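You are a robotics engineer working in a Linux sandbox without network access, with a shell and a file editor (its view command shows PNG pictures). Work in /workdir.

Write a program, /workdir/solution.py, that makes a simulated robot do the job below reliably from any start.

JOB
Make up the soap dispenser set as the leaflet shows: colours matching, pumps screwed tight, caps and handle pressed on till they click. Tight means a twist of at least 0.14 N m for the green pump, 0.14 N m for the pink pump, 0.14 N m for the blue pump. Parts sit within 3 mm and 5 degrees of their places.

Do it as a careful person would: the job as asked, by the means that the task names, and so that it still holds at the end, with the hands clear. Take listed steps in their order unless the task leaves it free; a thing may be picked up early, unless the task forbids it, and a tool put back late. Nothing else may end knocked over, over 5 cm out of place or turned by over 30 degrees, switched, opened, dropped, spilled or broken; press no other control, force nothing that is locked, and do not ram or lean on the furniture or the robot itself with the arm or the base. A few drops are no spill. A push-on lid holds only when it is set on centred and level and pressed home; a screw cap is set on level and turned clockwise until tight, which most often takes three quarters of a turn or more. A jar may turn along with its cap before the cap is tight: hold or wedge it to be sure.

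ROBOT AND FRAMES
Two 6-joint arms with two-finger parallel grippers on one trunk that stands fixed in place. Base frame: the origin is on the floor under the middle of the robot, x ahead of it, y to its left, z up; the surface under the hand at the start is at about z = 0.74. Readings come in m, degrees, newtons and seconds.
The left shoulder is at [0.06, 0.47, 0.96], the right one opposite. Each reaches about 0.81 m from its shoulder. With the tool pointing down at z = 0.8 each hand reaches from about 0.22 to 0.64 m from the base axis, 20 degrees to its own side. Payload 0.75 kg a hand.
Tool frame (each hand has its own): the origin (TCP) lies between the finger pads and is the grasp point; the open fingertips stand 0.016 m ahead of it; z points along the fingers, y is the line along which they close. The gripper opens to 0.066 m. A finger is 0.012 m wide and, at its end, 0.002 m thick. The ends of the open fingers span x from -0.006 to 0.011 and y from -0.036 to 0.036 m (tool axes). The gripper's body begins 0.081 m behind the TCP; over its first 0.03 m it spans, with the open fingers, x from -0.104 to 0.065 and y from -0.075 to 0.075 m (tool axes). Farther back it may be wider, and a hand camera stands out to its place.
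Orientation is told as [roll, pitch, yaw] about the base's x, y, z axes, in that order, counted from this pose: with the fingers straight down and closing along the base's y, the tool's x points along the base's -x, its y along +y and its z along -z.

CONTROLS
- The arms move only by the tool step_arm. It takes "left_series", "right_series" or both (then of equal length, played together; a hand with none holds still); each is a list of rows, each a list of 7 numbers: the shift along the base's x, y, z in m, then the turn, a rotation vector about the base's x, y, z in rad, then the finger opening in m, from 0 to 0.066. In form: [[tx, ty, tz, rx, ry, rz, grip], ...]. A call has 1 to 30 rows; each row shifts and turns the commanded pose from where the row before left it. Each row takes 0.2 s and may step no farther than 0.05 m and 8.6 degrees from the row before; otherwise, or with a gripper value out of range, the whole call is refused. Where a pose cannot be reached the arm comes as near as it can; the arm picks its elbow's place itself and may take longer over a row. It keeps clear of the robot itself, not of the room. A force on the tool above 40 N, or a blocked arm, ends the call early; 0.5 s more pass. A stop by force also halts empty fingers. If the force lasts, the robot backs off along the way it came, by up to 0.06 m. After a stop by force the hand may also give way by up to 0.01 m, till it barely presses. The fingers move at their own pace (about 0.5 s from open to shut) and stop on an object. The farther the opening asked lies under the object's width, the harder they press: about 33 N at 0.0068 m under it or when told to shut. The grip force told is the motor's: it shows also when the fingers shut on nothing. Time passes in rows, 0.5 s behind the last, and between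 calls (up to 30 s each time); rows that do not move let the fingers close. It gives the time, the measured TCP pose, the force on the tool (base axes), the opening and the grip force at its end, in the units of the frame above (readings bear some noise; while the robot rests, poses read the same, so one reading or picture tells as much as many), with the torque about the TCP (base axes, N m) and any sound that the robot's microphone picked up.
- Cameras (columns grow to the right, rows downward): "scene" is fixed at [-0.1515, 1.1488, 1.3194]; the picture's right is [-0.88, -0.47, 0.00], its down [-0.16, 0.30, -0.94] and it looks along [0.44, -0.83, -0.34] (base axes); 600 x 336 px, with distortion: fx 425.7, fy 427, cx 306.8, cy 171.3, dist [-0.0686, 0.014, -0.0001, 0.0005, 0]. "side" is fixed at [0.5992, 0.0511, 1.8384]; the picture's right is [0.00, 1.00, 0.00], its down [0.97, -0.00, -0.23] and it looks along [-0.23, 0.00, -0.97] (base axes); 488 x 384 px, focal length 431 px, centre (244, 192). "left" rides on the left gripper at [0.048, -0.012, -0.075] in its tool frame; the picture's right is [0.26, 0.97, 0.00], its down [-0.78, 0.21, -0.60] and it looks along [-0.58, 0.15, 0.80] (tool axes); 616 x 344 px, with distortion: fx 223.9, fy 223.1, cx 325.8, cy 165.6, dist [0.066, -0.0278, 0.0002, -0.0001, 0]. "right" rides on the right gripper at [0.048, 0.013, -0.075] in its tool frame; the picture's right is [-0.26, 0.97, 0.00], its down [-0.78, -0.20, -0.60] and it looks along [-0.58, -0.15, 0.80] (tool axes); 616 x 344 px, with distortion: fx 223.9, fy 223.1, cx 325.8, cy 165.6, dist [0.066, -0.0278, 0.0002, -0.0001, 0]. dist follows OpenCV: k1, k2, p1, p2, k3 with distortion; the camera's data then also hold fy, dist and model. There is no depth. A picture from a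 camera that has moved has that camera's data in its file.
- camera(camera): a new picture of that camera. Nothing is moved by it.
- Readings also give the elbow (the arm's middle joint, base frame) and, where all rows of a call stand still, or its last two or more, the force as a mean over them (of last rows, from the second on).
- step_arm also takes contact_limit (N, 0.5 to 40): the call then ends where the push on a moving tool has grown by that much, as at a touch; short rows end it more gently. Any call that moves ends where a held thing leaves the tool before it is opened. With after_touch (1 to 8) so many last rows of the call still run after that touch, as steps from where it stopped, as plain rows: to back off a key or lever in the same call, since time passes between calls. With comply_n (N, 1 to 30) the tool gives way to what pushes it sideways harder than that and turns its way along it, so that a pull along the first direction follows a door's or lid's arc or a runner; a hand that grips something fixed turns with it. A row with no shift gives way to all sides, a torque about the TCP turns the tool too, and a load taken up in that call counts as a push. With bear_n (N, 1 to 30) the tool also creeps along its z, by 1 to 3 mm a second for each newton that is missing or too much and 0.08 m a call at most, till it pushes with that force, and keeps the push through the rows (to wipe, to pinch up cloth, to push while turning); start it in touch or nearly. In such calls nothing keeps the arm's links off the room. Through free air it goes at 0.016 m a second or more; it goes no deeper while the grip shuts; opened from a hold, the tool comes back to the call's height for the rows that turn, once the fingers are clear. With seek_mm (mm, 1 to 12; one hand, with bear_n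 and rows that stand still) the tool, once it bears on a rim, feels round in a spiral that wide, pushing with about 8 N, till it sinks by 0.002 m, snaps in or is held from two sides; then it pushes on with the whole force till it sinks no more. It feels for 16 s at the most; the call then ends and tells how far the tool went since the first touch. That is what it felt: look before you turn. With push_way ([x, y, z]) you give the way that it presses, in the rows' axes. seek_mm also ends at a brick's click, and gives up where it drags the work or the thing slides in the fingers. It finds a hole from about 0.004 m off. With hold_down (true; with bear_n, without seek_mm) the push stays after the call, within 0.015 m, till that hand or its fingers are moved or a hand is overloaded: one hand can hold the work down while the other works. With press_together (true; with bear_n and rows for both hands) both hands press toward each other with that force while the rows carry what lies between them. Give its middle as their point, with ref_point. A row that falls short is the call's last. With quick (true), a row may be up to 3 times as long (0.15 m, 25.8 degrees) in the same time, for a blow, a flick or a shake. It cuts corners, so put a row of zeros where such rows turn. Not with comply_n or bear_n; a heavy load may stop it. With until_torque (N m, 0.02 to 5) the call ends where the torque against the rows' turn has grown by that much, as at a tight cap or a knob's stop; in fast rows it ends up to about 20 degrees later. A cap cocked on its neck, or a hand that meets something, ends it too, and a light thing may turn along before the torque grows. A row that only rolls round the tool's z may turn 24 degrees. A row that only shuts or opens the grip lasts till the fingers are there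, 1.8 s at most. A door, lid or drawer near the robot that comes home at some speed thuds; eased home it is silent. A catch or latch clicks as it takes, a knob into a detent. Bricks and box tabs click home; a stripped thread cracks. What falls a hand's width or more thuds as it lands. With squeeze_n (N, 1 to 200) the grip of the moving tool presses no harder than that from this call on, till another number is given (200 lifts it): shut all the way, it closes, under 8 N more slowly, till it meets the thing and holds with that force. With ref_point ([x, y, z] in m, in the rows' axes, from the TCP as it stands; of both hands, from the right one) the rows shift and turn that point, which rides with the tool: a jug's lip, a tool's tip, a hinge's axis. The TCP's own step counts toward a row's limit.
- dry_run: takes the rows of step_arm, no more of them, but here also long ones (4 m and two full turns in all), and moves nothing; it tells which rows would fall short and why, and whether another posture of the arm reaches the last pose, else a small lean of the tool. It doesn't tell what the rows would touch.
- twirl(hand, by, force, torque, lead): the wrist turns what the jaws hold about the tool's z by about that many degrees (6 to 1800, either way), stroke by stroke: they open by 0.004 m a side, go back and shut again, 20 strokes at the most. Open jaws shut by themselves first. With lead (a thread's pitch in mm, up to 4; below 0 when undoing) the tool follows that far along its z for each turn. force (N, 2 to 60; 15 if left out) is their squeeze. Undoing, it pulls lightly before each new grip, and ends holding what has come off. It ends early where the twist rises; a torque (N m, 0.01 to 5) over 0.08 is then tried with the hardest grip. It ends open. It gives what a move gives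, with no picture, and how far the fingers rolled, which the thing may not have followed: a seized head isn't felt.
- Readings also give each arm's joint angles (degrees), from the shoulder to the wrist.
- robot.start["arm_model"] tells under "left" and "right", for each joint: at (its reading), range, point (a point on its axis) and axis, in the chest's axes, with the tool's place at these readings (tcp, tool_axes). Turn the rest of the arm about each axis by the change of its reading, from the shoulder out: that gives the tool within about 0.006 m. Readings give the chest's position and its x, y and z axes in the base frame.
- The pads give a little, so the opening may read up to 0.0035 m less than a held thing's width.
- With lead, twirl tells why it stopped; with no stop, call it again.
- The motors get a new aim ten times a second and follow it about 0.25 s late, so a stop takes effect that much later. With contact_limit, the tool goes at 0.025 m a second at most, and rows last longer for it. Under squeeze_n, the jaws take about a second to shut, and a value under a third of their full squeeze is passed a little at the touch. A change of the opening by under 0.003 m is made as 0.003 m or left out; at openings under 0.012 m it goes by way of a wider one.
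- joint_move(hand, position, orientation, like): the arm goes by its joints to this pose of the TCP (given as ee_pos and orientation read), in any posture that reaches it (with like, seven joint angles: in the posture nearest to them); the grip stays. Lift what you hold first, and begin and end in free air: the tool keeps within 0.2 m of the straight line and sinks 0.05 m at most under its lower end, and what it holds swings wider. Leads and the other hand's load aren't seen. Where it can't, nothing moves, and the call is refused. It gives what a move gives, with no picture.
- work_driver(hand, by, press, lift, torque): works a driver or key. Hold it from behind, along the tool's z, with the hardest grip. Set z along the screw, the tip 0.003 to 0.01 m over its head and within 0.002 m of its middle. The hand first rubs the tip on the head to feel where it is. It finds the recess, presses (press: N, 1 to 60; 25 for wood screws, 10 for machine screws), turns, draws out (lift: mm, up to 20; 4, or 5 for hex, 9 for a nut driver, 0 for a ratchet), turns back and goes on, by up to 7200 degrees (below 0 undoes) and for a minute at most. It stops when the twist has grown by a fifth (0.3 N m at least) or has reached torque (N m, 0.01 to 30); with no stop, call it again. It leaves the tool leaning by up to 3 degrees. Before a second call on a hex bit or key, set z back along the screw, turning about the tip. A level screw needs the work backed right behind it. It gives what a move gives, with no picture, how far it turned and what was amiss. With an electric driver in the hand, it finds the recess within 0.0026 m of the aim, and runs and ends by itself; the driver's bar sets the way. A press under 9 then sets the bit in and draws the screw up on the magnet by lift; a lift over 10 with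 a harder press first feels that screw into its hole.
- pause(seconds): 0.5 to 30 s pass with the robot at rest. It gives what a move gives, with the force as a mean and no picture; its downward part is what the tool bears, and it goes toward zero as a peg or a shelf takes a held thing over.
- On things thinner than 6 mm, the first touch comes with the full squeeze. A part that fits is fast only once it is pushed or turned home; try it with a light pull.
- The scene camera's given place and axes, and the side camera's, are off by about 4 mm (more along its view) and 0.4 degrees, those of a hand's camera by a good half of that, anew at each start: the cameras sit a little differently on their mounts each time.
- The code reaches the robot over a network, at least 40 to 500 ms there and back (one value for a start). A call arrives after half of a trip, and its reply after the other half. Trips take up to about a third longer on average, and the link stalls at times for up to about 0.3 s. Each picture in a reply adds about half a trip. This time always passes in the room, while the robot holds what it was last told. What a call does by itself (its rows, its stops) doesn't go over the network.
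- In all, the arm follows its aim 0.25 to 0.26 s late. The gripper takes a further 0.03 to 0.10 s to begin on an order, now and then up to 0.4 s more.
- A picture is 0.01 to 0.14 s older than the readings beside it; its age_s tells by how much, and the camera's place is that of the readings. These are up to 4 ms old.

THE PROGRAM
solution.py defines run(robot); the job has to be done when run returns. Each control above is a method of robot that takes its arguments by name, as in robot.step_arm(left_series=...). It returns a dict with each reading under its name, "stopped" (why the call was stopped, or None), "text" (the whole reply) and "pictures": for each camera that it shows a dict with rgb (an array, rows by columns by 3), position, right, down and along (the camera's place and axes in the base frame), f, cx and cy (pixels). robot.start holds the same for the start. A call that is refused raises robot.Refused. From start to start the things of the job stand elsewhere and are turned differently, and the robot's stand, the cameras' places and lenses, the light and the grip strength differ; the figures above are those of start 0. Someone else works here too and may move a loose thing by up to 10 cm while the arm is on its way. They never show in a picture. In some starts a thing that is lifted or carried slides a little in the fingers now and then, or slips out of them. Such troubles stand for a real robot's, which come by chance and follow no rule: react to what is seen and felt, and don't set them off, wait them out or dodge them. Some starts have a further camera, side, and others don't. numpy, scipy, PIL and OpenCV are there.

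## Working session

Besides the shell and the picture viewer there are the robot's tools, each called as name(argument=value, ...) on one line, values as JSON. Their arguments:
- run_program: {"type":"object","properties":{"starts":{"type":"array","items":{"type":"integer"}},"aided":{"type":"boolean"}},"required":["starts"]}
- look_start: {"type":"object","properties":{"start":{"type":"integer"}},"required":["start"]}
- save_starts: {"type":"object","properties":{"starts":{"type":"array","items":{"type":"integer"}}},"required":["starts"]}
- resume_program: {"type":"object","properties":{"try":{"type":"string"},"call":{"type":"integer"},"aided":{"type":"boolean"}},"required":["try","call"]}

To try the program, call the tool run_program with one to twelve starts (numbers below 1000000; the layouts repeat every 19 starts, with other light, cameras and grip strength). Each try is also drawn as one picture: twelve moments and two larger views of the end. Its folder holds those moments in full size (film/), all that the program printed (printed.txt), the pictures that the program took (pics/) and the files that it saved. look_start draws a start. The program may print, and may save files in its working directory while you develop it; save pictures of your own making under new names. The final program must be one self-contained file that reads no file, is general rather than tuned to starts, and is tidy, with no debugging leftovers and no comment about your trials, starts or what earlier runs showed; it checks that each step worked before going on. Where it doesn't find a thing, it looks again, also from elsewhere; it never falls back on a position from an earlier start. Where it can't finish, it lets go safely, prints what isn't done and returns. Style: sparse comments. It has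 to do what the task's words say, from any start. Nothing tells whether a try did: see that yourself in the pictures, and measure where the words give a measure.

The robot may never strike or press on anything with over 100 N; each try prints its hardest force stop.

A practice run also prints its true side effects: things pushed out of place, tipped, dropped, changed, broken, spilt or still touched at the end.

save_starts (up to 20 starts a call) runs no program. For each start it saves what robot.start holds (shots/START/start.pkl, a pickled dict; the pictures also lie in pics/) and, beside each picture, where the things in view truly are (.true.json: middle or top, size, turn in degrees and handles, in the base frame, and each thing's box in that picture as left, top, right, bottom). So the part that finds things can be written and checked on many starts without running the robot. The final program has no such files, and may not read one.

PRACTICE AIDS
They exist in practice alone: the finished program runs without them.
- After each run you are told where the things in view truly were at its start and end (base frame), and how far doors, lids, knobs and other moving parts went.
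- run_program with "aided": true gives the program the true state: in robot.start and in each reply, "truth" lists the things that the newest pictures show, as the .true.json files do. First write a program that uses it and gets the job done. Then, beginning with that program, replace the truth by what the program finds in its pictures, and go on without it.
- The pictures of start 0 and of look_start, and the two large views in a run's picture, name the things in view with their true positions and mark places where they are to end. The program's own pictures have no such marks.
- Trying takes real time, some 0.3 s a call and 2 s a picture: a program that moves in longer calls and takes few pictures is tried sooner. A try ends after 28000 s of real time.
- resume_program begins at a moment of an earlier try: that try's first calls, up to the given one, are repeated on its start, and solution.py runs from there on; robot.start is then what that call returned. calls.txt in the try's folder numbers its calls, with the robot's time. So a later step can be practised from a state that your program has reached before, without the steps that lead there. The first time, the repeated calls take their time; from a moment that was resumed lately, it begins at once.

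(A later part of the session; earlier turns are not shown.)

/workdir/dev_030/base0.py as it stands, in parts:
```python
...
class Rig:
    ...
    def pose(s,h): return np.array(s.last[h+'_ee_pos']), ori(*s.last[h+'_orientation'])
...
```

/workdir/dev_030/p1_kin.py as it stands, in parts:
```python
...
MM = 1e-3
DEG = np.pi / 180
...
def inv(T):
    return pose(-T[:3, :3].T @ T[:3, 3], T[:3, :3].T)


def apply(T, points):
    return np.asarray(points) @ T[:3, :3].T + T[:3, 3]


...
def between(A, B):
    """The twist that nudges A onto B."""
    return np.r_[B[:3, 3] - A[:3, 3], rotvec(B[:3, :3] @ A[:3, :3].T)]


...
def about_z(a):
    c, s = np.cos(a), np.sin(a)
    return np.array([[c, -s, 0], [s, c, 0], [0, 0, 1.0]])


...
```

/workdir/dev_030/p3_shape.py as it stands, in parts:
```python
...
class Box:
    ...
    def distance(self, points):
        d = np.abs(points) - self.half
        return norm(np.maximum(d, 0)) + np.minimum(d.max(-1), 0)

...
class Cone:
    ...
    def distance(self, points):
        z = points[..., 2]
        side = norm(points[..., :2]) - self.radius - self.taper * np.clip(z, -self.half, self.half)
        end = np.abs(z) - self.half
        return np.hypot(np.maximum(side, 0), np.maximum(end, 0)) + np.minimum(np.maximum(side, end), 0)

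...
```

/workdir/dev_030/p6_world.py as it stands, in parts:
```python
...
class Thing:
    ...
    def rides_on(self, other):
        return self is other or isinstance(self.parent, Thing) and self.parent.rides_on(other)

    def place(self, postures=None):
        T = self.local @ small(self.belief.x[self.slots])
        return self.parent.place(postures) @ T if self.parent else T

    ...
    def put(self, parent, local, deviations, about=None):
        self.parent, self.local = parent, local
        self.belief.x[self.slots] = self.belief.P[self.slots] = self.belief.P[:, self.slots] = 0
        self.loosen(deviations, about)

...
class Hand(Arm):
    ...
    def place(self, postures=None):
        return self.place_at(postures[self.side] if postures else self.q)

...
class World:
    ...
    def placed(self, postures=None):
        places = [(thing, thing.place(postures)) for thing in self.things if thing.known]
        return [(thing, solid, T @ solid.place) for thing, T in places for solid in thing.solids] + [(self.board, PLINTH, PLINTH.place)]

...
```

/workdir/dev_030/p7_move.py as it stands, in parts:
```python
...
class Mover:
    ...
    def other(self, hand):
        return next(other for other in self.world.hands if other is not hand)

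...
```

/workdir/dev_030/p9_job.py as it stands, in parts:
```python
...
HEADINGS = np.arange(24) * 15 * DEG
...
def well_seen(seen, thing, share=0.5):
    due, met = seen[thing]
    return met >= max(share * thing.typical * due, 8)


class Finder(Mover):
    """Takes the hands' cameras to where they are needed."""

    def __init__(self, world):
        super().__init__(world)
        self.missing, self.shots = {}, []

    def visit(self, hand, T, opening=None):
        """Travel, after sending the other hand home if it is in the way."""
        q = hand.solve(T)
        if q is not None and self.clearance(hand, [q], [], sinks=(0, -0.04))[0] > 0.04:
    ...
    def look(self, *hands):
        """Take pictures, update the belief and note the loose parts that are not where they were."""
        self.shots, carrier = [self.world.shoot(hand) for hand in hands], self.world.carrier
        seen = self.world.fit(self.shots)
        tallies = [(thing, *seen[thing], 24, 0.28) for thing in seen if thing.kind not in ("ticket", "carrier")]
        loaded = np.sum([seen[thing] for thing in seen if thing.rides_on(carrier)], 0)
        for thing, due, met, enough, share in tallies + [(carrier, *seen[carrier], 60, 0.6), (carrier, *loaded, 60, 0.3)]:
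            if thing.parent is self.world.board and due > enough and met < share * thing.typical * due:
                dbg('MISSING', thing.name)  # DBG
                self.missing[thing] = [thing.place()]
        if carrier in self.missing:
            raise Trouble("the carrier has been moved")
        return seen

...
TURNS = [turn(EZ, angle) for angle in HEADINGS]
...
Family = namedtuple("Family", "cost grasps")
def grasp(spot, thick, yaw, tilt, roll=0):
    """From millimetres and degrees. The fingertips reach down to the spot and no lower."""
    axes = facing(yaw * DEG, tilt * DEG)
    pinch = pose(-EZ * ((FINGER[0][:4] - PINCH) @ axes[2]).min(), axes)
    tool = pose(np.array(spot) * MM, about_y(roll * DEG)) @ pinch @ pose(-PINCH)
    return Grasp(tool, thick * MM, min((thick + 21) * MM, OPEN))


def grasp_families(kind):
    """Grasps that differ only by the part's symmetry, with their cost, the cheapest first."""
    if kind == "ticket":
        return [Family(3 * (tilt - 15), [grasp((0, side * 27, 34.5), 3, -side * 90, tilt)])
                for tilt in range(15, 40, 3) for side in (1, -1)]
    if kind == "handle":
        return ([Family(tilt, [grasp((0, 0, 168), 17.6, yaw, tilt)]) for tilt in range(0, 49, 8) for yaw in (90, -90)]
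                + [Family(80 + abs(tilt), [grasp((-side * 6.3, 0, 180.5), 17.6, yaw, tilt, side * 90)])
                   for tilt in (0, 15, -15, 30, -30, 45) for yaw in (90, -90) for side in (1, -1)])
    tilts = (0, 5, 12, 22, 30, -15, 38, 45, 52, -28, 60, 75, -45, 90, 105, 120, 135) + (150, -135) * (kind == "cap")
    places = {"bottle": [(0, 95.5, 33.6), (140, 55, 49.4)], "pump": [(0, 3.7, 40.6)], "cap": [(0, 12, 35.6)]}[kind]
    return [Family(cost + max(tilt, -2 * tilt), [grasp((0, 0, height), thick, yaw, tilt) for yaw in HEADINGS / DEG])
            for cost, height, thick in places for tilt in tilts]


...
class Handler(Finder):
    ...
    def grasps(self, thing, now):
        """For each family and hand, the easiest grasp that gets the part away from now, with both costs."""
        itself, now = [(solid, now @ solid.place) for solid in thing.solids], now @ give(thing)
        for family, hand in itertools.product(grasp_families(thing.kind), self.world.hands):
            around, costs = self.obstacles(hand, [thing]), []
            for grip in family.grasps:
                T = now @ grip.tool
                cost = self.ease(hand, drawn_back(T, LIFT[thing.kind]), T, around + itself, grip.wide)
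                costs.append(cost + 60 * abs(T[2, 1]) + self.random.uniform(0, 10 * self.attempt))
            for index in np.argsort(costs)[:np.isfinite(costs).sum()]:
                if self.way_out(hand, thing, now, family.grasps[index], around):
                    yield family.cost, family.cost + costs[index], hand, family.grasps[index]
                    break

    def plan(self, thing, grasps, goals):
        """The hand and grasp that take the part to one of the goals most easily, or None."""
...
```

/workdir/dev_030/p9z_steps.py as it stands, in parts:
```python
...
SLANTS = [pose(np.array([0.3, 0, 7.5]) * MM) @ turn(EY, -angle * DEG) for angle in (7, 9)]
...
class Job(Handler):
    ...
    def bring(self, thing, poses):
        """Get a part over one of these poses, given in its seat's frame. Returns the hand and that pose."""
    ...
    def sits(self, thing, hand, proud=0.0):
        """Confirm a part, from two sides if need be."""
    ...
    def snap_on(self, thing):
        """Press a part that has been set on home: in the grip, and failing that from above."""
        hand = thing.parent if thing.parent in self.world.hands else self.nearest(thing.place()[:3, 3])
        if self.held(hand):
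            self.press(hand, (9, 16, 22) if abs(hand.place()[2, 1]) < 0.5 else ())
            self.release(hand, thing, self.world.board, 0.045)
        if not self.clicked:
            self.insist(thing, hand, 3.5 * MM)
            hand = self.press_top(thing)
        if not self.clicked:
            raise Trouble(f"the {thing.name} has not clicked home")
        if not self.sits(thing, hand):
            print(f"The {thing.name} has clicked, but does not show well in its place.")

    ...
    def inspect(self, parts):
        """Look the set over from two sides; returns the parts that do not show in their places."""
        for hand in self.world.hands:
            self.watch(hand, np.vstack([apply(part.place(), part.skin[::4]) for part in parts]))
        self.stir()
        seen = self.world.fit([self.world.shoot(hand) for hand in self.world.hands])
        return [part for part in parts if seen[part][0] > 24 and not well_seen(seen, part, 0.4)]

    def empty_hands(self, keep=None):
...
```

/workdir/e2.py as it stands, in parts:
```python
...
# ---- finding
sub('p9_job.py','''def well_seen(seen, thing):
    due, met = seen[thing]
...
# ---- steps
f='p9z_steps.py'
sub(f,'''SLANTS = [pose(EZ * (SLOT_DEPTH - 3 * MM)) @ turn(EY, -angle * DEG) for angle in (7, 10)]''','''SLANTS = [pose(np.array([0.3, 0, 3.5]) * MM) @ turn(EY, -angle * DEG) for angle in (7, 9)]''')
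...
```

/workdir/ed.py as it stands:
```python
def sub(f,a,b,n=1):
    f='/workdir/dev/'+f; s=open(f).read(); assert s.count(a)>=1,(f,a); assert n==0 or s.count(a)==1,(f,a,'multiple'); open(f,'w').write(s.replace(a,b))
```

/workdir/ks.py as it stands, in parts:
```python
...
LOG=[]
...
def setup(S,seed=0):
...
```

```bash
cd /workdir && python3 - <<'E'
from ed import sub
sub('p9_job.py','''def grasp_families(kind):
    """Grasps that differ only by the part's symmetry, with their cost, the cheapest first."""''','''def grasp_families(kind, skew):
    """Grasps that differ only by the part's symmetry, the cheapest first. A skew in degrees gives those in between."""''')
sub('p9_job.py','''[grasp((0, 0, 168), 17.6, yaw, tilt)])''','''[grasp((0, 0, 168), 17.6, yaw, tilt + skew)])''')
sub('p9_job.py','''17.6, yaw, tilt, side * 90)])''','''17.6, yaw, tilt + skew, side * 90)])''')
sub('p9_job.py','''    places = {"bottle": [(0, 95.5, 33.6), (140, 55, 49.4)], "pump": [(0, 3.7, 40.6)], "cap": [(0, 12, 35.6)]}[kind]
    return [Family(cost + max(tilt, -2 * tilt), [grasp((0, 0, height), thick, yaw, tilt) for yaw in HEADINGS / DEG])
            for cost, height, thick in places for tilt in tilts]
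''','''    places = {"bottle": [(0, 95.5, 33.6), (140, 55, 49.4)], "pump": [(0, 3.7, 40.6)], "cap": [(0, 12, 35.6), (35, 21, 35.6)]}
    choices = sorted((cost + max(tilt, -2 * tilt), height, thick, tilt + skew) for cost, height, thick in places[kind] for tilt in tilts)
    return [Family(cost, [grasp((0, 0, height), thick, yaw + 2 * skew, tilt) for yaw in HEADINGS / DEG])
            for cost, height, thick, tilt in choices]
''')
sub('p9_job.py','grasp_families(thing.kind), self','grasp_families(thing.kind, 3 * self.attempt % 8), self')
E
./build.sh; sed -n '/CHECKPOINT blue bottle/,/CHECKPOINT green pump/p' runs/030_start46/log.txt | grep -v "^fit\|truth carrier" | cut -c1-170
```

```text
CHECKPOINT blue bottle 66 time 182.4 18:44:04
plan blue bottle 15 left tilt 12 
travel left 2 16 [392.07 186.28 898.35] [-1.67 -1.98 -0.16  0.14 -0.07 -0.47]
  truth blue bottle true [ 35. 154.  53.] tilt 0 yaw -65.0 est-true [0.2 0.4 0. ] lean 0.1
   settle [  1.    2.  -19.7  -0.1   0.1   0.5]
   settle [ 0.6 -0.  -3.6 -0.2 -0.3  0.1]
   settle [-0.6 -0.7 -0.2 -0.2  0.1  0. ]
   settle [ -0.6  -0.7 -16.2  -0.2   0.1   0. ]
   settle [-0.1 -0.4 -3.5  0.   0.  -0.2]
   settle [ 0.1  0.6  0.   0.3 -0.1 -0.1]
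gripped blue bottle 0.0319 32.7 [-0.21 -0.36 -0.33 -0.21  0.16  0.14]
travel right 2 32 [ 300. -500. 1100.] [ 2.94  0.68  1.61 -0.03 -0.41 -0.14]
travel left 3 26 [357.88 -25.74 913.03] [ 0.33  1.33 -1.4  -0.    0.01  0.2 ]
travel right 2 39 [ 269.96 -133.44  876.02] [ 0.52  0.09  0.57  0.04 -0.24  0.06]
  truth blue bottle true [  1. -55. 100.] tilt 0 yaw -80.0 est-true [-0.3 -0.1  0. ] lean 0.4
   settle [-0.6 -3.2 -9.  -0.4  0.1 -0.3]
   settle [-0.2 -2.9  1.2 -0.8 -0.2 -0. ]
   settle [-0.5 -1.3  0.9 -0.5 -0.1 -0. ]
   settle [-0.7 -1.2  0.8 -0.5 -0.1 -0. ]
   settle [ 0.8  0.5  1.1 -0.3 -0.5 -0.1]
   settle [ 0.6  0.6  1.  -0.3 -0.4  0.1]
enter blue bottle [ 4.26 -7.33  5.66] [ 2.5 -4.3 10.5]
enter blue bottle [-1.59  0.16  4.19] [-0.9 -0.8  0. ]
enter blue bottle [ 1.19 -2.33  3.57] [-0.9  2.1  8. ]
enter blue bottle [-1.21  1.38  3.17] [ 0.  -1.  -0.7]
TROUBLE 92 the blue bottle does not go in
travel left 1 4 [357.78 -25.63 913.25] [-0.7  -0.26 -1.5   0.23  0.21 -0.06]
travel right 1 1 [ 268.21 -134.56  874.07] [-0.1  -0.   -0.   -0.    0.    0.01]
  truth blue bottle true [  0. -61. 100.] tilt 3 yaw -76.0 est-true [-0.4  1.  -0.5] lean 2.4
   settle [-0.1  3.9 -8.5  2.3  0.7  0.1]
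   settle [ 0.3  0.3 -2.1  1.4  0.5  0.2]
   settle [ 1.2 -0.1  1.6  1.1  0.4  0.1]
   settle [ 0.7  0.5 -0.3  1.1  0.6  0.2]
enter blue bottle [ 0.76 -0.17 -4.58] [-4.8  8.3 -1.2]
lower blue bottle [0.42 0.15 1.94] [ 2.2 -1.7  4.7]
confirm blue bottle (np.int64(131), np.int64(101)) 1.2
  truth blue bottle true [  1. -59.  59.] tilt 0 yaw -75.0 est-true [-0.7  0.7  1.2] lean 0.2
CHECKPOINT green pump 105 time 267.1 18:47:42
```

```bash
cd /workdir && for s in 59 64; do sed -n '/CHECKPOINT handle/,$p' runs/030_start$s/log.txt | grep -v "^fit\|^travel" | cut -c1-170; done; cat tt.py
```

```text
CHECKPOINT handle 509 time 1109.6 19:19:50
plan handle 19 left tilt 8 
  truth handle true [145. 270.  94.] tilt 0 yaw -90.0 est-true [0.3 0.7 0.4] lean 0.1
   settle [  1.    2.9 -20.8   0.4  -0.3   0.3]
   settle [ 0.9  0.4 -6.   0.2 -0.2  0.1]
   settle [-1.  -0.6 -0.5  0.   0.3 -0. ]
   settle [ -1.   -0.6 -16.5   0.    0.3  -0. ]
   settle [-0.2 -0.5 -3.3  0.   0.1 -0.2]
   settle [ 0.2 -0.3 -0.  -0.1 -0.3  0. ]
gripped handle 0.0167 29.3 [ 0.19  0.3  -0.11  0.12  0.17 -0.06]
  truth handle true [ -1.   1. 141.] tilt 1 yaw -92.0 est-true [-0.6  0.4  0.1] lean 0.5
  truth carrier true [-7. -2. 17.] tilt 0 yaw -92.0 est-true [-0.4  0.2  0. ] lean 0.0
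  truth handle true [  0.   1. 141.] tilt 1 yaw -92.0 est-true [-1.4  0.8 -0.4] lean 0.6
   settle [ 0.7 -4.5 -8.1 -0.4 -0.4  0.6]
   settle [ 0.1  1.6 -2.9  0.2 -0.6 -0.1]
   settle [ 1.3 -0.2  2.  -0.3 -0.9 -0. ]
   settle [-0.6 -1.9  2.1 -0.6 -0.6 -0. ]
   settle [ 0.9  1.4 -0.6 -0.  -0.9 -0. ]
   settle [-1.5  1.1 -1.5 -0.1 -0.5 -0. ]
   settle [-0.4 -1.3  3.4 -0.7 -0.8 -0. ]
   settle [-1.4  1.1 -1.4 -0.4 -0.6  0.1]
   settle [ 1.4  0.6  1.3 -0.6 -1.2  0.1]
enter handle [-1.2  -0.23 -2.47] [ 4.  -8.5  2.1]
lower handle [ 1.13 -2.7   9.58] [-0.1  1.4  0.8]
TROUBLE 539 the handle does not go in
  truth handle true [ -1.  -2. 145.] tilt 1 yaw -91.0 est-true [-0.9 -0.2 -0.3] lean 0.6
  truth carrier true [-7. -2. 17.] tilt 0 yaw -92.0 est-true [-0.4 -0.   0. ] lean 0.0
  truth handle true [ -1.  -2. 145.] tilt 1 yaw -91.0 est-true [-0.5 -0.6 -0.2] lean 0.6
   settle [ -0.5  -0.5 -12.3  -0.5   0.4   0. ]
   settle [-0.8  0.1 -2.9 -0.9  0.1 -0.1]
   settle [-1.6  2.1 -2.5 -0.5 -0.2 -0.2]
   settle [ 0.4  2.7 -0.6 -0.4 -0.5  0.3]
   settle [ 0.8  1.9 -0.3 -0.6 -0.6  0.3]
   settle [ 1.  -3.6  2.  -1.6 -0.8 -0.3]
   settle [-2.1  1.3 -2.1 -0.8 -0.3 -0. ]
   settle [-0.1  3.2 -0.3 -0.6 -0.7 -0. ]
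   settle [-0.1 -1.9  3.4 -1.6 -0.7  0. ]
enter handle [-0.43  2.58 -7.49] [ 4.7 -9.8 -0.3]
lower handle [ 0.03  1.41 -0.37] [ 2.9 -3.8  0.5]
press 9 [310.09 -20.22 943.42] [-0.1 -0.6  7. ] 0.0167
press 16 [310.09 -20.02 943.32] [-1.1  1.4 12.7] 0.0167
press 22 [309.99 -19.82 943.11] [ 0.7 -2.4 17.6] 0.0167
confirm handle (np.int64(104), np.int64(96)) -2.8
  truth handle true [ -2.  -2. 102.] tilt 0 yaw -92.0 est-true [ 0.4  0.3 -0.8] lean 0.2
  truth carrier true [-8. -2. 17.] tilt 0 yaw -92.0 est-true [0.7 0.4 0. ] lean 0.0
   settle [ -0.9   0.7 -18.8   0.4   0.1   0. ]
   settle [-0.5 -0.5 -7.  -0.2  0.1 -0.4]
   settle [-0.4 -0.1 -1.7 -0.4  0.2 -0.3]
   settle [ 0.5  0.4  1.1 -0.3  0.  -0.3]
press 10 [310.55 -21.59 961.13] [ 0.8  1.6 10.6] 0.008
press 17 [310.15 -22.78 960.74] [ 2.4  6.6 18.2] 0.008
   ! 572 ['heard: snap']
press 23 [309.56 -22.38 959.94] [ 2.5  3.7 20. ] 0.0076
confirm handle (np.int64(108), np.int64(103)) 0.3
  truth handle true [ -2.  -2. 101.] tilt 0 yaw -92.0 est-true [ 0.2 -0.3 -0.2] lean 0.3
  truth carrier true [-8. -2. 17.] tilt 0 yaw -92.0 est-true [0.5 0.4 0. ] lean 0.0
CHECKPOINT handle 497 time 1022.9 19:16:46
plan handle 53 left tilt 32 
  truth handle true [145. 270.  94.] tilt 0 yaw -90.0 est-true [0.1 0.9 0.5] lean 0.0
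   settle [ -0.7   0.4 -20.3   0.    0.3  -0.4]
   settle [ 1.4  1.  -4.9  0.1 -0.1  0.4]
   settle [ 0.3  0.1  0.7 -0.4 -0.2  0.2]
   settle [  0.3   0.1 -15.3  -0.4  -0.2   0.2]
   settle [ 0.5  0.5 -2.6 -0.2 -0.3 -0.1]
   settle [ 0.5  0.4 -0.2 -0.2 -0.1  0. ]
gripped handle 0.0166 33.2 [-0.47 -0.29 -0.32  0.14  0.07 -0.09]
  truth handle true [ -0.   1. 139.] tilt 1 yaw -91.0 est-true [ 0.4 -0.2  0.2] lean 0.6
  truth carrier true [-8.  1. 17.] tilt 0 yaw -91.0 est-true [ 0.3 -0.6  0. ] lean 0.0
  truth handle true [  1.   1. 138.] tilt 1 yaw -91.0 est-true [ 0.5 -0.1  0.7] lean 0.7
   settle [-4.3 -0.6 -6.2 -0.1  0.7 -0. ]
   settle [ 0.8 -1.3  1.  -0.6 -0.3  0.2]
   settle [-0.8  3.8 -5.   0.3 -0.1  0.1]
   settle [ 2.3 -3.1  3.8 -1.  -0.9 -0.2]
   settle [ 0.3 -0.4  1.5 -0.6 -0.5 -0.2]
enter handle [-0.13 -2.06 -1.77] [  9.7 -11.    1.5]
enter handle [-0.7  -0.51  1.3 ] [-5.2  5.3 -3.1]
enter handle [ 0.25 -0.57 -0.29] [-1.6  0.7 -1.1]
enter handle [-0.38 -0.59  0.48] [-2.9  2.3 -1.5]
TROUBLE 526 the handle does not go in
  truth handle true [  4.   3. 143.] tilt 3 yaw -91.0 est-true [-0.2  0.  -0. ] lean 2.5
  truth carrier true [-8.  1. 17.] tilt 0 yaw -91.0 est-true [ 0.5 -0.6  0. ] lean 0.0
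  truth handle true [  4.   3. 142.] tilt 3 yaw -91.0 est-true [ 0.4  0.5 -0.2] lean 2.5
   settle [-9.8 -4.6 -9.4 -1.   2.4 -0.3]
   settle [-0.3 -0.9 -2.  -0.7  0.6 -0.1]
   settle [-0.4  1.5 -1.4 -0.   0.2 -0.1]
   settle [ 0.5  0.   4.1 -0.1 -0.3 -0.2]
   settle [ 2.  -3.   4.1 -0.5 -0.6  0. ]
   settle [-1.6  1.7 -0.2  0.2 -0.1 -0.1]
   settle [ 1.4 -1.4  0.9 -0.3 -0.5  0.2]
   settle [-0.1 -0.5  0.7 -0.2 -0.3  0.2]
enter handle [-0.42  1.29 -2.88] [  9.2 -11.5   1.8]
lower handle [-0.3   2.43  2.34] [ 7.2 -9.4  0.9]
press 9 [410.04 -63.78 945.71] [-2.   1.   3.4] 0.0168
press 16 [409.94 -63.67 945.4 ] [ 6.9 -8.5 12.4] 0.0168
press 22 [409.02 -63.18 944.77] [-1.8 -1.7 13.8] 0.0169
confirm handle (np.int64(91), np.int64(90)) -2.2
  truth handle true [ -2.   1. 102.] tilt 0 yaw -91.0 est-true [ 0.6  0.9 -0.2] lean 0.7
  truth carrier true [-8.  1. 17.] tilt 0 yaw -91.0 est-true [ 0.8 -0.1  0. ] lean 0.0
   settle [ -0.8   0.2 -19.6  -0.3   0.1   0.4]
   settle [ 0.7  1.4 -6.9  0.1 -0.1 -0. ]
   settle [ 0.4  1.  -1.3 -0.1  0.1 -0. ]
   settle [ 0.9 -0.3 -1.  -0.2  0.2 -0.2]
press 10 [409.8  -70.92 959.83] [-1.2 -2.3  3.5] 0.0083
press 17 [410.2  -70.72 959.44] [ 1.5  0.1 12.2] 0.0083
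press 23 [410.2  -70.62 959.24] [ 5.1  4.4 18.8] 0.0083
press 28 [409.1  -71.42 958.73] [-0.3 -1.1 18.7] 0.0084
   ! 563 ['heard: snap']
press 33 [410.2  -70.23 958.04] [ 1.5  2.1 25.5] 0.0085
confirm handle (np.int64(111), np.int64(103)) 0.1
  truth handle true [ -2.   1. 101.] tilt 0 yaw -91.0 est-true [-0.3 -0.5 -0.4] lean 0.2
  truth carrier true [-8.  1. 17.] tilt 0 yaw -91.0 est-true [-0.1 -0.3 -0. ] lean 0.0
# tt.py run a b name... : truth per call
import pickle,sys,numpy as np
run,a,b,*names=sys.argv[1:]
f=open(f'runs/{run}/trace.pkl','rb')
while 1:
    try: n,name,args,rep=pickle.load(f)
    except EOFError: break
    if n>int(b): break
    if n>=int(a):
        tr={t['name']:t for t in rep.get('truth') or []}; s='left' if 'left_series' in args else 'right'
        print(n,s[0] if name=='step_arm' else name[:3],*( [rep[s+'_ee_pos'],rep[s+'_wrist_force'],rep[s+'_width']] if name=='step_arm' else []),*[(np.round(np.array(t['centre'])*1000).astype(int).tolist(),t['tilt'],round(t['yaw'])) for k in names for nm,t in tr.items() if k in nm],rep.get('heard') or '')
```

```bash
cd /workdir && cat > t46.py <<'E'
import glob,re,numpy as np,collections,sys
np.set_printoptions(precision=2,suppress=True)
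D=collections.defaultdict(list)
for f in glob.glob(f'runs/{sys.argv[1]}_*/log.txt'):
    prev=None; held=False
    for l in open(f):
        if l.startswith('CHECKPOINT'): kind=[k for k in('bottle','pump','cap','ticket','handle') if k in l][0]; held=False
        if l.startswith('gripped'): held=True
        if l.startswith(('confirm','ticket (')): held=False
        if l.startswith('   settle'):
            v=np.array(l.split('[')[1].split(']')[0].split(),float)
            if prev is not None and abs(prev[2])<4 and np.abs(prev[:2]).max()<6: D[kind,held].append(np.r_[prev[:3],v[:3]])
            prev=v
        else: prev=None
for k,v in sorted(D.items()):
    v=np.array(v); out=[]
    for i in range(3):
        s=(v[:,i]@v[:,3+i])/(v[:,i]@v[:,i]); out.append('%s rms %.2f slope %.2f res %.2f'%('xyz'[i],v[:,i].std(),s,(v[:,3+i]-s*v[:,i]).std()))
    print(k,len(v),' | '.join(out))
E
python3 t46.py 030
```

```text
('bottle', False) 97 x rms 0.69 slope 0.39 res 0.65 | y rms 0.68 slope 0.24 res 0.55 | z rms 1.99 slope 0.13 res 8.14
('bottle', True) 112 x rms 1.01 slope 0.18 res 0.81 | y rms 1.28 slope 0.05 res 1.09 | z rms 1.73 slope 0.06 res 2.46
('cap', False) 95 x rms 0.82 slope 0.20 res 0.78 | y rms 0.74 slope 0.30 res 0.52 | z rms 1.88 slope 0.14 res 8.10
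('cap', True) 76 x rms 0.83 slope 0.12 res 0.71 | y rms 0.93 slope 0.14 res 0.75 | z rms 1.74 slope 0.03 res 1.12
('handle', False) 24 x rms 0.41 slope 0.65 res 0.34 | y rms 0.44 slope 0.48 res 0.28 | z rms 1.37 slope 0.85 res 9.11
('handle', True) 58 x rms 1.16 slope -0.10 res 1.12 | y rms 1.64 slope -0.13 res 1.53 | z rms 1.74 slope -0.06 res 1.77
('pump', False) 290 x rms 0.83 slope 0.18 res 0.70 | y rms 0.84 slope 0.04 res 0.66 | z rms 1.79 slope 0.15 res 5.72
('pump', True) 143 x rms 0.76 slope 0.42 res 0.68 | y rms 1.01 slope 0.54 res 1.06 | z rms 2.11 slope 4.53 res 27.42
('ticket', False) 31 x rms 1.01 slope 0.27 res 0.83 | y rms 0.88 slope 0.33 res 0.67 | z rms 1.87 slope 0.66 res 8.39
('ticket', True) 33 x rms 0.87 slope -0.10 res 1.13 | y rms 1.23 slope 0.74 res 0.77 | z rms 1.50 slope 1.67 res 8.38
```

```bash
cd /workdir && sed -n '/CHECKPOINT pink cap/,/CHECKPOINT blue cap/p;/CHECKPOINT handle/,$p' runs/030_start71/log.txt | grep -v "^fit\|^travel\|settle\|truth carrier" | cut -c1-170; tail -4 runs/030_start68/log.txt | cut -c1-250; for s in 57 59 60 61 62 64 46 71 73 75; do grep "^fit" runs/030_start$s/log.txt | tail -1 | cut -c20-250; done
```

```text
CHECKPOINT pink cap 409 time 988.7 19:13:12
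plan pink cap 22 right tilt 12 
MISSING pink cap
  truth pink cap true [ 144. -414.   18.] tilt 0 yaw 117.0 est-true [-60.8 -19.5   0.5] lean 0.0
search pink cap [(0.71, 160.0, -407.0, 18.0, 90), (0.65, 125.0, -423.0, 18.0, 90), (0.62, 167.0, -405.0, 18.0, 90)]
  truth pink cap true [ 144. -414.   18.] tilt 0 yaw 117.0 est-true [-1.1 -0.9  0.8] lean 0.0
plan pink cap 34 right tilt 22 
  truth pink cap true [ 144. -414.   18.] tilt 0 yaw 117.0 est-true [-0.5 -0.9  1. ] lean 0.0
gripped pink cap 0.0321 31.2 [ 0.56  0.39 -0.69  0.24 -0.23 -0.09]
  truth pink cap true [  3.   0. 181.] tilt 1 yaw 102.0 est-true [-1.1 -0.4  0.1] lean 3.4
enter pink cap [ 0.19 -1.76 -6.11] [-1.3 -4.   0.6]
lower pink cap [ 1.26 -2.58 -1.21] [0.7 0.2 1.8]
enter pink cap [2.1  3.39 0.3 ] [2.8 5.2 8.7]
enter pink cap [-0.86 -3.32  1.55] [-2.8 -3.  -0.8]
enter pink cap [0.98 1.98 0.24] [-2.  -0.5  4. ]
enter pink cap [-0.4  -0.22  0.38] [-0.2  1.7  1.8]
TROUBLE 435 the pink cap does not go in
  truth pink cap true [  1.  -1. 182.] tilt 2 yaw 102.0 est-true [-0.7 -0.2  0.1] lean 2.9
enter pink cap [-2.36  1.84 -3.61] [ 5.1  8.1 -1. ]
lower pink cap [-0.76  1.01 -0.29] [0.5 0.6 2.1]
enter pink cap [-0.8   0.38 -4.42] [-1.  -2.1  3. ]
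   ! 451 ['heard: snap']
press 9 [363.99  27.82 895.81] [-1.1 -2.9 11.3] 0.0343
confirm pink cap (np.int64(81), np.int64(81)) 2.5
  truth pink cap true [  2.  -1. 135.] tilt 0 yaw 103.0 est-true [-1.3 -1.1  1.1] lean 1.1
confirm pink cap (np.int64(88), np.int64(88)) 1.5
  truth pink cap true [  2.  -1. 135.] tilt 0 yaw 103.0 est-true [-0.6 -0.6  0.2] lean 1.1
CHECKPOINT blue cap 459 time 1092.8 19:16:39
CHECKPOINT handle 516 time 1235.7 19:20:28
plan handle 13 left tilt 0 
  truth handle true [145. 270.  94.] tilt 0 yaw -90.0 est-true [0.  1.1 0.5] lean 0.1
gripped handle 0.0167 32.5 [ 0.68  0.07  0.07 -0.09 -0.12  0.01]
  truth handle true [  1.   2. 148.] tilt 2 yaw -91.0 est-true [-0.   0.6 -0.6] lean 2.2
  truth handle true [  2.   3. 142.] tilt 3 yaw -91.0 est-true [-0.9  0.3  0.1] lean 2.4
enter handle [ 1.75 -0.3  -0.11] [ 5.6 -9.5  1.3]
enter handle [ 0.67 -0.24 -0.29] [-0.4  1.2 -2.1]
enter handle [-0.8  -1.64 -2.19] [ 2.9 -4.5 -0.3]
enter handle [-2.44  0.69 -3.4 ] [ 0.2 -1.5 -1.6]
lower handle [ 0.6  -0.14  3.4 ] [ 1.3 -0.3  1.8]
press 9 [366.53  33.19 934.92] [-0.9  0.7  7.2] 0.0138
press 16 [366.72  33.39 934.72] [ 0.6 -2.1 17. ] 0.0138
press 22 [366.62  33.69 934.32] [-2.4  2.2 18.3] 0.0138
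confirm handle (np.int64(112), np.int64(97)) -2.5
  truth handle true [  1.   0. 102.] tilt 0 yaw -91.0 est-true [ 0.1 -0.1 -0.5] lean 0.4
press 10 [367.02  32.37 960.12] [ 5.2 -7.1  9.2] 0.0095
press 17 [367.12  32.77 960.02] [ 2.1 -2.7 13.5] 0.0095
press 23 [367.11  32.87 959.82] [ 3.1 -5.  19.8] 0.0095
   ! 556 ['heard: snap']
press 28 [367.01  33.16 956.72] [ 1.3 -2.9 19.2] 0.0131
   ! 558 ['stopped in row 3 (left hand): the held thing left the tool; the commanded pose is now the measured one']
confirm handle (np.int64(120), np.int64(105)) -0.2
  truth handle true [  1.  -1. 101.] tilt 0 yaw -91.0 est-true [ 0.2  0.9 -0.7] lean 0.3
travel right 1 1 [431.06 -71.89 870.26] [-0.1   0.   -0.1  -0.    0.03  0.02]
fit 526 ['l', 'r'] boar:125/215 carr:80/86 tick:9/18 hand:279/333 grbo:19/62 pibo:72/87 blbo:53/74 grpu:12/24 pipu:28/28 blpu:19/20 grca:57/65 pica:69/75 blca:8/24
travel left 2 43 [ 300.  500. 1100.] [ 0.53 -0.34 -0.27  0.01  0.28  0.21]
travel right 2 37 [ 300. -500. 1100.] [ 0.46  1.71 -0.28  0.15  0.11  0.39]
boar:132/204 carr:50/54 tick:8/17 hand:278/364 grbo:53/79 pibo:63/89 blbo:47/62 grpu:17/24 pipu:24/27 blpu:21/22 grca:10/15 pica:82/84 blca:71/75
boar:127/158 carr:55/55 tick:7/22 hand:293/319 grbo:53/63 pibo:61/80 blbo:27/56 grpu:20/24 pipu:23/23 blpu:13/17 grca:60/75 pica:62/77 blca:22/23
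boar:133/160 carr:54/56 tick:7/22 hand:298/338 grbo:44/59 pibo:68/79 blbo:33/64 grpu:21/25 pipu:19/22 blpu:12/20 grca:68/78 pica:61/75 blca:20/24
boar:170/240 carr:47/53 tick:5/14 hand:263/339 grbo:47/82 pibo:58/80 blbo:35/53 grpu:14/21 pipu:25/28 blpu:20/23 grca:8/15 pica:79/86 blca:65/79
boar:221/249 carr:82/83 tick:15/43 hand:313/364 grbo:35/58 pibo:41/60 blbo:51/90 grpu:17/20 pipu:21/22 blpu:16/17 grca:48/52 pica:52/55 blca:25/25
boar:154/203 carr:47/49 tick:13/37 hand:275/316 grbo:39/58 pibo:52/69 blbo:43/57 grpu:17/17 pipu:15/16 blpu:13/14 grca:49/55 pica:66/68 blca:55/58
boar:145/198 carr:59/59 tick:5/15 hand:270/301 grbo:21/29 pibo:50/60 blbo:66/76 grpu:5/10 pipu:17/17 blpu:24/25 grca:40/50 pica:73/73 blca:44/49
boar:154/217 carr:61/62 tick:8/19 hand:310/365 grbo:48/77 pibo:62/85 blbo:40/58 grpu:17/24 pipu:20/22 blpu:17/20 grca:13/17 pica:76/93 blca:66/78
boar:144/183 carr:51/55 tick:7/17 hand:324/363 grbo:40/66 pibo:76/88 blbo:41/80 grpu:17/26 pipu:26/26 blpu:10/20 grca:61/77 pica:65/85 blca:28/37
boar:151/215 carr:47/51 tick:9/14 hand:260/320 grbo:54/78 pibo:54/68 blbo:35/53 grpu:16/22 pipu:24/26 blpu:10/13 grca:34/34 pica:71/77 blca:54/63
```

```bash
cd /workdir && for k in bottle pump cap handle; do echo -n "$k: "; grep -h "^confirm.* $k " runs/030_*/log.txt | sed 's/np.int64//g' | awk '{gsub(/[(),]/,""); printf "%s(%.2f) ", $NF, $(NF-1)/($(NF-2)+0.01)}'; grep -h "^confirm $k " runs/030_*/log.txt >/dev/null; echo; done; grep -h "^ticket (" runs/030_*/log.txt | sed 's/np.int64//g'; grep -h "^corners" runs/030_*/log.txt
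```

```text
bottle: 0.8(0.66) 1.2(0.83) 1.2(0.77) 0.7(0.78) 0.6(0.99) 0.7(0.94) 0.7(0.87) 0.9(0.88) 0.6(0.82) 0.6(0.83) 0.6(0.91) -0.6(0.74) 1.2(0.65) 0.9(0.97) 0.2(0.96) 1.1(0.83) 0.3(0.90) -0.2(0.52) 0.7(0.78) 0.5(0.69) -0.1(0.60) 0.1(0.90) 1.0(0.96) 0.6(0.73) 0.4(0.90) 0.6(0.99) 0.6(0.91) 0.4(0.81) 0.5(0.91) -0.4(0.83) 0.5(0.85) 0.9(0.90) 0.1(0.87) 0.3(0.89) 1.2(0.93) 1.1(0.85) 
pump: -0.2(0.90) -0.3(0.92) 0.2(1.00) -0.8(0.98) -4.7(0.87) 0.0(0.87) 0.6(0.95) -0.3(1.00) 0.4(0.93) 0.0(0.98) 1.7(0.85) 0.7(0.91) 1.3(0.96) 0.4(0.96) 0.4(0.91) 0.1(0.92) 0.9(0.86) 0.8(0.78) 0.9(0.89) 0.4(1.00) -5.1(0.87) 0.3(0.92) 1.3(0.87) 0.2(0.90) 1.1(0.87) -0.1(0.98) 0.7(0.92) -0.0(0.95) 0.5(0.92) -0.6(0.90) -5.2(0.91) 0.1(0.94) 0.9(0.78) 0.7(0.80) 1.0(0.86) -0.3(0.96) 0.9(0.93) -0.5(1.00) 1.0(0.91) 0.8(0.82) 0.7(1.00) 1.0(0.82) 1.2(0.81) 0.1(0.89) 1.2(0.96) 0.1(0.98) 0.8(1.00) 0.1(0.98) 0.4(0.87) -1.3(0.89) -5.2(0.84) -0.1(0.98) 1.2(0.86) 0.7(0.86) 0.8(0.96) -0.2(1.00) 0.1(0.80) -0.5(0.96) 0.9(0.96) 0.7(0.90) 0.3(0.92) 0.7(0.83) 1.7(0.90) -0.5(0.98) 0.7(0.96) 0.7(0.81) 0.7(0.98) 0.8(0.90) 0.6(0.91) -0.2(0.90) 1.2(0.82) -0.1(0.88) 1.0(0.80) -0.1(0.94) 1.5(0.90) -0.5(0.95) 0.4(1.00) -0.2(0.98) 0.7(0.92) 0.5(0.89) 
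cap: 2.1(1.00) 2.9(1.00) 1.2(1.00) 2.7(1.00) 1.4(0.98) 2.3(0.97) 2.2(1.00) 2.0(1.00) 2.1(1.00) 3.3(1.00) 1.6(0.97) 2.5(1.00) 1.3(1.00) 2.6(1.00) 1.4(0.99) 3.0(0.99) 1.4(0.99) 2.6(1.00) 0.8(0.94) 2.3(1.00) 2.6(1.00) 1.9(0.90) 2.3(1.00) 3.1(0.94) 1.5(0.99) 2.9(0.79) 1.3(0.84) 2.3(0.93) 2.1(1.00) 3.7(0.81) 1.5(0.84) 3.0(0.97) 0.9(0.76) 2.5(0.96) 2.6(1.00) 1.2(0.99) 2.7(1.00) 1.4(0.98) 2.5(1.00) 2.2(0.84) 2.5(1.00) 1.5(1.00) 2.4(1.00) 2.9(1.00) 1.7(1.00) 3.1(1.00) 1.3(0.96) 2.7(1.00) 1.3(1.00) 2.2(1.00) 2.0(1.00) 2.8(1.00) 1.3(0.98) 2.7(1.00) 0.9(0.93) 
handle: -1.8(0.90) -0.6(0.91) -0.3(0.93) -2.8(0.92) 0.3(0.95) -2.0(0.98) 0.5(0.95) -1.8(0.89) 0.2(0.90) 0.1(0.97) -2.2(0.99) 0.1(0.93) -0.9(0.91) -2.5(0.87) -0.2(0.87) -0.4(0.99) -0.2(0.90) 
ticket ((47), (35)) [ 0.03  0.39 -0.08] [-1.26 -0.1 ]
ticket ((46), (37)) [-0.   -0.41 -0.08] [-1.04 -0.03]
ticket ((45), (38)) [-0.01 -0.28 -0.03] [-0.73  0.06]
ticket ((45), (29)) [ 0.    0.45 -0.11] [-0.95  0.02]
ticket ((49), (27)) [-0.02 -0.48 -0.01] [-1.15 -0.03]
ticket ((49), (41)) [ 0.05  0.2  -0.18] [-0.4  -0.04]
ticket ((44), (29)) [ 0.02  0.74 -0.04] [2.78 0.11]
ticket ((44), (30)) [-0.    0.65 -0.11] [-1.08  0.12]
ticket ((45), (39)) [ 0.03  0.8  -0.19] [-0.8  -0.03]
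ticket ((48), (34)) [-0.    0.33 -0.05] [-1.2  -0.05]
ticket ((47), (36)) [ 0.02 -0.08 -0.01] [3.22 0.  ]
ticket ((47), (41)) [-0.03 -0.03 -0.09] [-1.24  0.08]
ticket ((43), (29)) [ 0.03  0.31 -0.1 ] [-0.86  0.14]
corners [  1.   -34.38   7.37] [-1.96 33.29 23.37] [-4.   8.   1.9]
corners [ -0.78 -33.68   5.91] [-3.17 34.14 21.39] [-2.1  5.7  0.6]
corners [-0.72 33.11  7.03] [ -2.34 -34.67  22.76] [-1.1 -5.5  0.6]
corners [ 1.99 32.4   4.97] [ -0.99 -35.09  21.72] [-1.8 -5.2  0.5]
corners [ -0.49 -34.15   6.76] [-2.66 33.67 22.25] [-2.5  7.   1.9]
corners [ 0.96 34.09  6.59] [ -1.91 -33.35  23.53] [-1.1 -4.8  0.9]
corners [ 0.7  34.2   6.94] [ -1.8 -33.4  23.3] [-3.4 -6.   0.5]
corners [ -0.28 -34.22   6.85] [-2.65 33.66 22.03] [-2.9 10.3  2.6]
corners [  0.11 -33.74   6.78] [-3.13 33.87 23.  ] [-3.6  7.8  2.1]
corners [ 1.03 33.88  5.29] [ -1.78 -33.75  21.51] [-2.8 -8.1  1.5]
corners [  1.83 -32.43   5.65] [-1.53 35.26 21.5 ] [-2.7  7.7  0.8]
```

```bash
cd /workdir && grep -h -A1 "^MISSING.*\(cap\|bottle\)" runs/02[5-9]_*/log.txt runs/030_*/log.txt | grep truth | cut -c1-130; cat t26.py; for s in 64 74; do grep -A12 "left the tool" runs/030_start$s/log.txt | grep -v "^fit\|settle" | cut -c1-170; done
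```

```text
  truth blue bottle true [-18. 147.  25.] tilt 90 yaw -121.0 est-true [ 53.8 235.1  28. ] lean 0.1
  truth green cap true [   1. -380.   18.] tilt 0 yaw 171.0 est-true [-65.7 -26.8   0.5] lean 0.0
  truth pink cap true [  15. -402.   18.] tilt 0 yaw -84.0 est-true [-70.9 -18.   -0. ] lean 90.0
  truth pink cap true [186. -32.  18.] tilt 0 yaw -80.0 est-true [ 16.9 -69.2   0.7] lean 0.0
  truth blue cap true [  25. -401.   18.] tilt 0 yaw -171.0 est-true [-61.4  -8.1   0.5] lean 0.0
  truth pink cap true [ 144. -414.   18.] tilt 0 yaw 117.0 est-true [-60.8 -19.5   0.5] lean 0.0
  truth green cap true [  48. -343.   18.] tilt 0 yaw 38.0 est-true [  7.5 -89.8   0.4] lean 0.0
# random drop poses: can the planner recover? t26.py kind n seed
from ks import *
kind,n,seed=sys.argv[1],int(sys.argv[2]),int(sys.argv[3]); rng=np.random.default_rng(seed); ok=0
for k in range(n):
    S=int(rng.choice([0,1,2,3,4,5,7,12,13,14,17])); w,job=setup(S); LOG.clear()
    order=[*w.bottles.values(),*w.pumps.values(),*w.caps.values(),w.ticket,w.handle]
    th=rng.choice([t for t in order if t.kind==kind])
    for t in order[:order.index(th)]: t.put(*w.seat(t),np.zeros(6))
    while 1:
        r=rng.integers(len(RESTS[kind])) if kind!='bottle' else 0
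        if kind=='cap' and r==1: continue
        T=pose((rng.uniform(-.1,.24),rng.uniform(-.42,.42),0))@turn(EZ,rng.uniform(0,7))@RESTS[kind][r][0]
        p=apply(w.board.place()@T,th.skin); l=apply(T,th.skin.mean(0))
        if -.1<l[0]<.25 and min(s.distance(apply(inv(U),p)).min() for t,s,U in w.placed() if t is not th and s.stuff!='board')>.003: break
    th.put(w.board,T,np.zeros(6)); job.cur=th; t0=time.time()
    try: job.bring(th,TURNS[::12] if kind=='handle' else TURNS); res='ok'; ok+=1
    except Trouble as e: res=str(e)[:28]
    print(S,th.name,(l[:2]/MM).round(),T[:3,2].round(1),res,'picks',sum(x.startswith('gripped') for x in LOG),round(time.time()-t0),'s',flush=True)
print(kind,ok,'/',n)
   ! 22 ['stopped in row 6 (left hand): the held thing left the tool; the commanded pose is now the measured one']
TROUBLE 22 the green bottle slipped out of the hand
travel right 1 15 [ 292.61 -242.89 1092.38] [ 2.02 -0.75  0.13 -0.02  0.39 -0.03]
search green bottle [(0.67, 82.0, 263.0, 25.0, 90), (0.66, 75.0, 275.0, 25.0, 90), (0.65, 145.0, 410.0, 25.0, 90)]
   ! 73 ['stopped in row 6 (left hand): the held thing left the tool; the commanded pose is now the measured one']
TROUBLE 73 the blue bottle slipped out of the hand
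travel left 1 17 [ 434.93  336.94 1094.99] [-1.63 -0.32 -1.67  0.42 -0.06  0.03]
search blue bottle [(0.6, -28.0, 63.0, 25.0, 90), (0.6, -10.0, 55.0, 25.0, 90), (0.6, 13.0, 63.0, 25.0, 90)]
```

```bash
cd /workdir && python3 - <<'E'
from ed import sub
sub('p9z_steps.py','''        if not self.sits(thing, hand):
            print(f"The {thing.name} has clicked''','''        if not self.sits(thing, hand, 1.5 * MM):
            print(f"The {thing.name} has clicked''')
sub('p9z_steps.py','''        return [part for part in parts if seen[part][0] > 24 and not well_seen(seen, part, 0.4)]
''','''        stacks = {part: with_load(seen, part) for part in parts}
        return [part for part in parts if stacks[part][0] > 48 and not well_seen(stacks, part, 0.4)]
''')
sub('p9_job.py','''

class Finder(Mover):''','''

def with_load(seen, thing):
    """The tally for a thing together with all that rides on it."""
    return np.sum([seen[other] for other in seen if other.rides_on(thing)], 0)


class Finder(Mover):''')
sub('p9_job.py','''        loaded = np.sum([seen[thing] for thing in seen if thing.rides_on(carrier)], 0)
        for thing, due, met, enough, share in tallies + [(carrier, *seen[carrier], 60, 0.6), (carrier, *loaded, 60, 0.3)]:
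''','''        tallies += [(carrier, *seen[carrier], 60, 0.6), (carrier, *with_load(seen, carrier), 60, 0.3)]
        for thing, due, met, enough, share in tallies:
''')
E
./build.sh; cat > t45.py <<'E'
# t45.py kind moved(0/1) n seed: is there a plan for a (moved) part?
from ks import *
kind,moved,n,seed=sys.argv[1],int(sys.argv[2]),int(sys.argv[3]),int(sys.argv[4]); rng=np.random.default_rng(seed); res=[]
for k in range(n):
    S=(k+seed*7)%19; w,job=setup(S,seed*100+k); LOG.clear()
    order=[*w.bottles.values(),*w.pumps.values(),*w.caps.values(),w.ticket,w.handle]
    for th in order:
        if th.kind in kind:
            home=th.local
            for rep in range(3 if moved else 1):
                for _ in range(50*moved):
                    T=pose(about_z(rng.uniform(0,7))[:,0]*rng.uniform(.05,.1))@home; p=apply(w.board.place()@T,th.skin); l=T[:3,3]
                    if -.085<l[0]<.235 and abs(l[1])<.43 and min(s.distance(apply(inv(U),p)).min() for t,s,U in w.placed() if t is not th and s.stuff!='board')>.01 and not (.055<l[0]<.165 and -.415<l[1]<-.135):
                        th.put(w.board,T,np.zeros(6)); break
                parent,seat=w.seat(th); goals=[parent.place()@seat@T for T in {'handle':TURNS[::12],'ticket':SLANTS}.get(th.kind,TURNS)]
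                for job.attempt in range(4):
                    LOG.clear(); c=job.plan(th,job.grasps(th,th.place()),goals)
                    if c: break
                cost=int(LOG[-1].split('tilt')[0].split()[-2]) if c else 999; res.append(cost)
                if cost>110 or job.attempt: print(S,th.name,(th.local[:2,3]/MM).round(),th.place()[:2,3],'attempt',job.attempt,LOG[-1:] ,flush=True)
        th.put(*w.seat(th),np.zeros(6))
res=np.array(res); print(len(res),'none',(res==999).sum(),'>110',(res>110).sum())
E
export OMP_NUM_THREADS=1 OPENBLAS_NUM_THREADS=1; (timeout 560 python3 t45.py cap 1 38 1 > /tmp/a.txt 2>&1 &  timeout 560 python3 t45.py bottle,pump,cap,ticket,handle 0 76 2 > /tmp/b.txt 2>&1; wait); cat /tmp/a.txt; echo; cat /tmp/b.txt
```

```text
17 pink cap [ 181. -183.] [ 0.59 -0.1 ] attempt 2 ['plan pink cap 214 right tilt 22 ']
17 pink cap [ 234. -168.] [ 0.64 -0.09] attempt 1 ['plan pink cap 131 right tilt 33 ']
17 pink cap [ 175. -236.] [ 0.58 -0.16] attempt 3 []
17 pink cap [ 193. -202.] [ 0.6  -0.12] attempt 0 ['plan pink cap 167 right tilt 28 ']
17 pink cap [ 168. -299.] [ 0.58 -0.22] attempt 3 []
17 pink cap [ 170. -206.] [ 0.58 -0.13] attempt 3 []
342 none 3 >110 6

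6 pink bottle [217. 183.] [0.63 0.06] attempt 3 []
8 green bottle [ -1. 524.] [0.36 0.55] attempt 0 ['plan green bottle 258 left tilt 75 body']
9 pink bottle [226. 237.] [0.64 0.22] attempt 1 ['plan pink bottle 127 left tilt 12 ']
6 pink bottle [217. 183.] [0.63 0.06] attempt 3 []
8 green bottle [ -1. 524.] [0.36 0.55] attempt 0 ['plan green bottle 146 left tilt 90 ']
9 pink bottle [226. 237.] [0.64 0.22] attempt 1 ['plan pink bottle 127 left tilt 12 ']
6 pink bottle [217. 183.] [0.63 0.06] attempt 3 []
8 green bottle [ -1. 524.] [0.36 0.55] attempt 0 ['plan green bottle 166 left tilt 90 ']
9 pink bottle [226. 237.] [0.64 0.22] attempt 1 ['plan pink bottle 110 left tilt 12 ']
6 pink bottle [217. 183.] [0.63 0.06] attempt 3 []
8 green bottle [ -1. 524.] [0.36 0.55] attempt 0 ['plan green bottle 119 left tilt 90 ']
9 pink bottle [226. 237.] [0.64 0.22] attempt 2 ['plan pink bottle 155 left tilt 51 ']
836 none 4 >110 11
```

```bash
cd /workdir && python3 - <<'E'
s=open('t26.py').read()
s=s.replace('''    try: job.bring(th,TURNS[::12] if kind=='handle' else TURNS); res='ok'; ok+=1
    except Trouble as e: res=str(e)[:28]
''','''    for job.attempt in range(3):
        try: job.bring(th,TURNS[::12] if kind=='handle' else TURNS); res='ok%d'%job.attempt; ok+=1; break
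        except Trouble as e: res=str(e)[:28]
''').replace("    print(S,th.name","    if res!='ok0' or sum(x.startswith('gripped') for x in LOG)>2: print(S,th.name").replace("print(kind,ok,'/',n)","    if k%10==9: print(kind,ok,'/',k+1,flush=True)")
open('t26.py','w').write(s)
E
export OMP_NUM_THREADS=1 OPENBLAS_NUM_THREADS=1; (timeout 560 python3 t26.py bottle 60 11 > /tmp/a.txt 2>&1 &  timeout 560 python3 t26.py bottle 60 12 > /tmp/b.txt 2>&1; wait); cat /tmp/a.txt; echo; cat /tmp/b.txt; python3 tt.py 030_start64 20 26 "green bottle"; python3 tt.py 030_start74 71 77 "blue bottle"
```

```text
1 green bottle [ 153. -263.] [ 0.8 -0.6  0. ] no hand can bring the green  picks 0 7 s
bottle 9 / 10
12 pink bottle [ 213. -356.] [0.9 0.5 0. ] no hand can bring the pink b picks 0 4 s
1 green bottle [117. 239.] [ 1. -0.  0.] ok1 picks 2 180 s
7 blue bottle [ 207. -241.] [ 0.7 -0.7  0. ] no hand can bring the blue b picks 0 6 s
3 green bottle [ 201. -218.] [ 0.8 -0.6  0. ] no hand can bring the green  picks 0 12 s
bottle 16 / 20
bottle 26 / 30
2 green bottle [ 165. -298.] [-1.  -0.3  0. ] no hand can bring the green  picks 0 16 s

0 pink bottle [  55. -325.] [ 0.7 -0.7  0. ] no hand can bring the pink b picks 0 12 s
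12 blue bottle [  58. -211.] [0.9 0.3 0. ] no hand can bring the blue b picks 0 9 s
bottle 8 / 10
20 l [0.4822, 0.1971, 0.8639] [0.8, -0.2, 2.3] 0.055 ([484, 196, 802], 0, 53) 
21 l [0.4826, 0.1968, 0.8628] [0.8, -1.3, 4.3] 0.0322 ([484, 196, 802], 1, 53) 
22 l [0.4812, 0.1985, 0.8974] [-0.2, -0.9, 0.9] 0.0 ([482, 196, 802], 0, 48) 
23 r [0.2916, -0.2447, 1.0934] [-2.3, -2.9, -3.0] 0.066 ([482, 196, 802], 0, 48) 
24 cam ([482, 196, 802], 0, 48) 
25 l [0.4812, 0.1985, 0.8969] [4.5, -3.0, -0.3] 0.0548 ([482, 196, 802], 0, 48) 
26 cam ([482, 196, 802], 0, 48) 
71 l [0.4089, 0.2499, 0.8619] [-0.3, -1.4, 0.6] 0.0558 ([410, 249, 802], 0, -6) 
72 l [0.4089, 0.2501, 0.8617] [0.7, -2.1, 4.3] 0.0321 ([410, 249, 802], 0, -6) 
73 l [0.4112, 0.2506, 0.9014] [1.6, -0.2, 0.4] 0.0 ([407, 247, 802], 0, -14) 
74 l [0.4305, 0.3377, 1.0937] [0.4, -1.4, -1.9] 0.066 ([407, 247, 802], 0, -14) 
75 cam ([407, 247, 802], 0, -14) 
76 l [0.4059, 0.2476, 0.8982] [1.2, 1.4, 1.2] 0.0549 ([407, 247, 802], 0, -14) 
77 cam ([407, 247, 802], 0, -14) 
```

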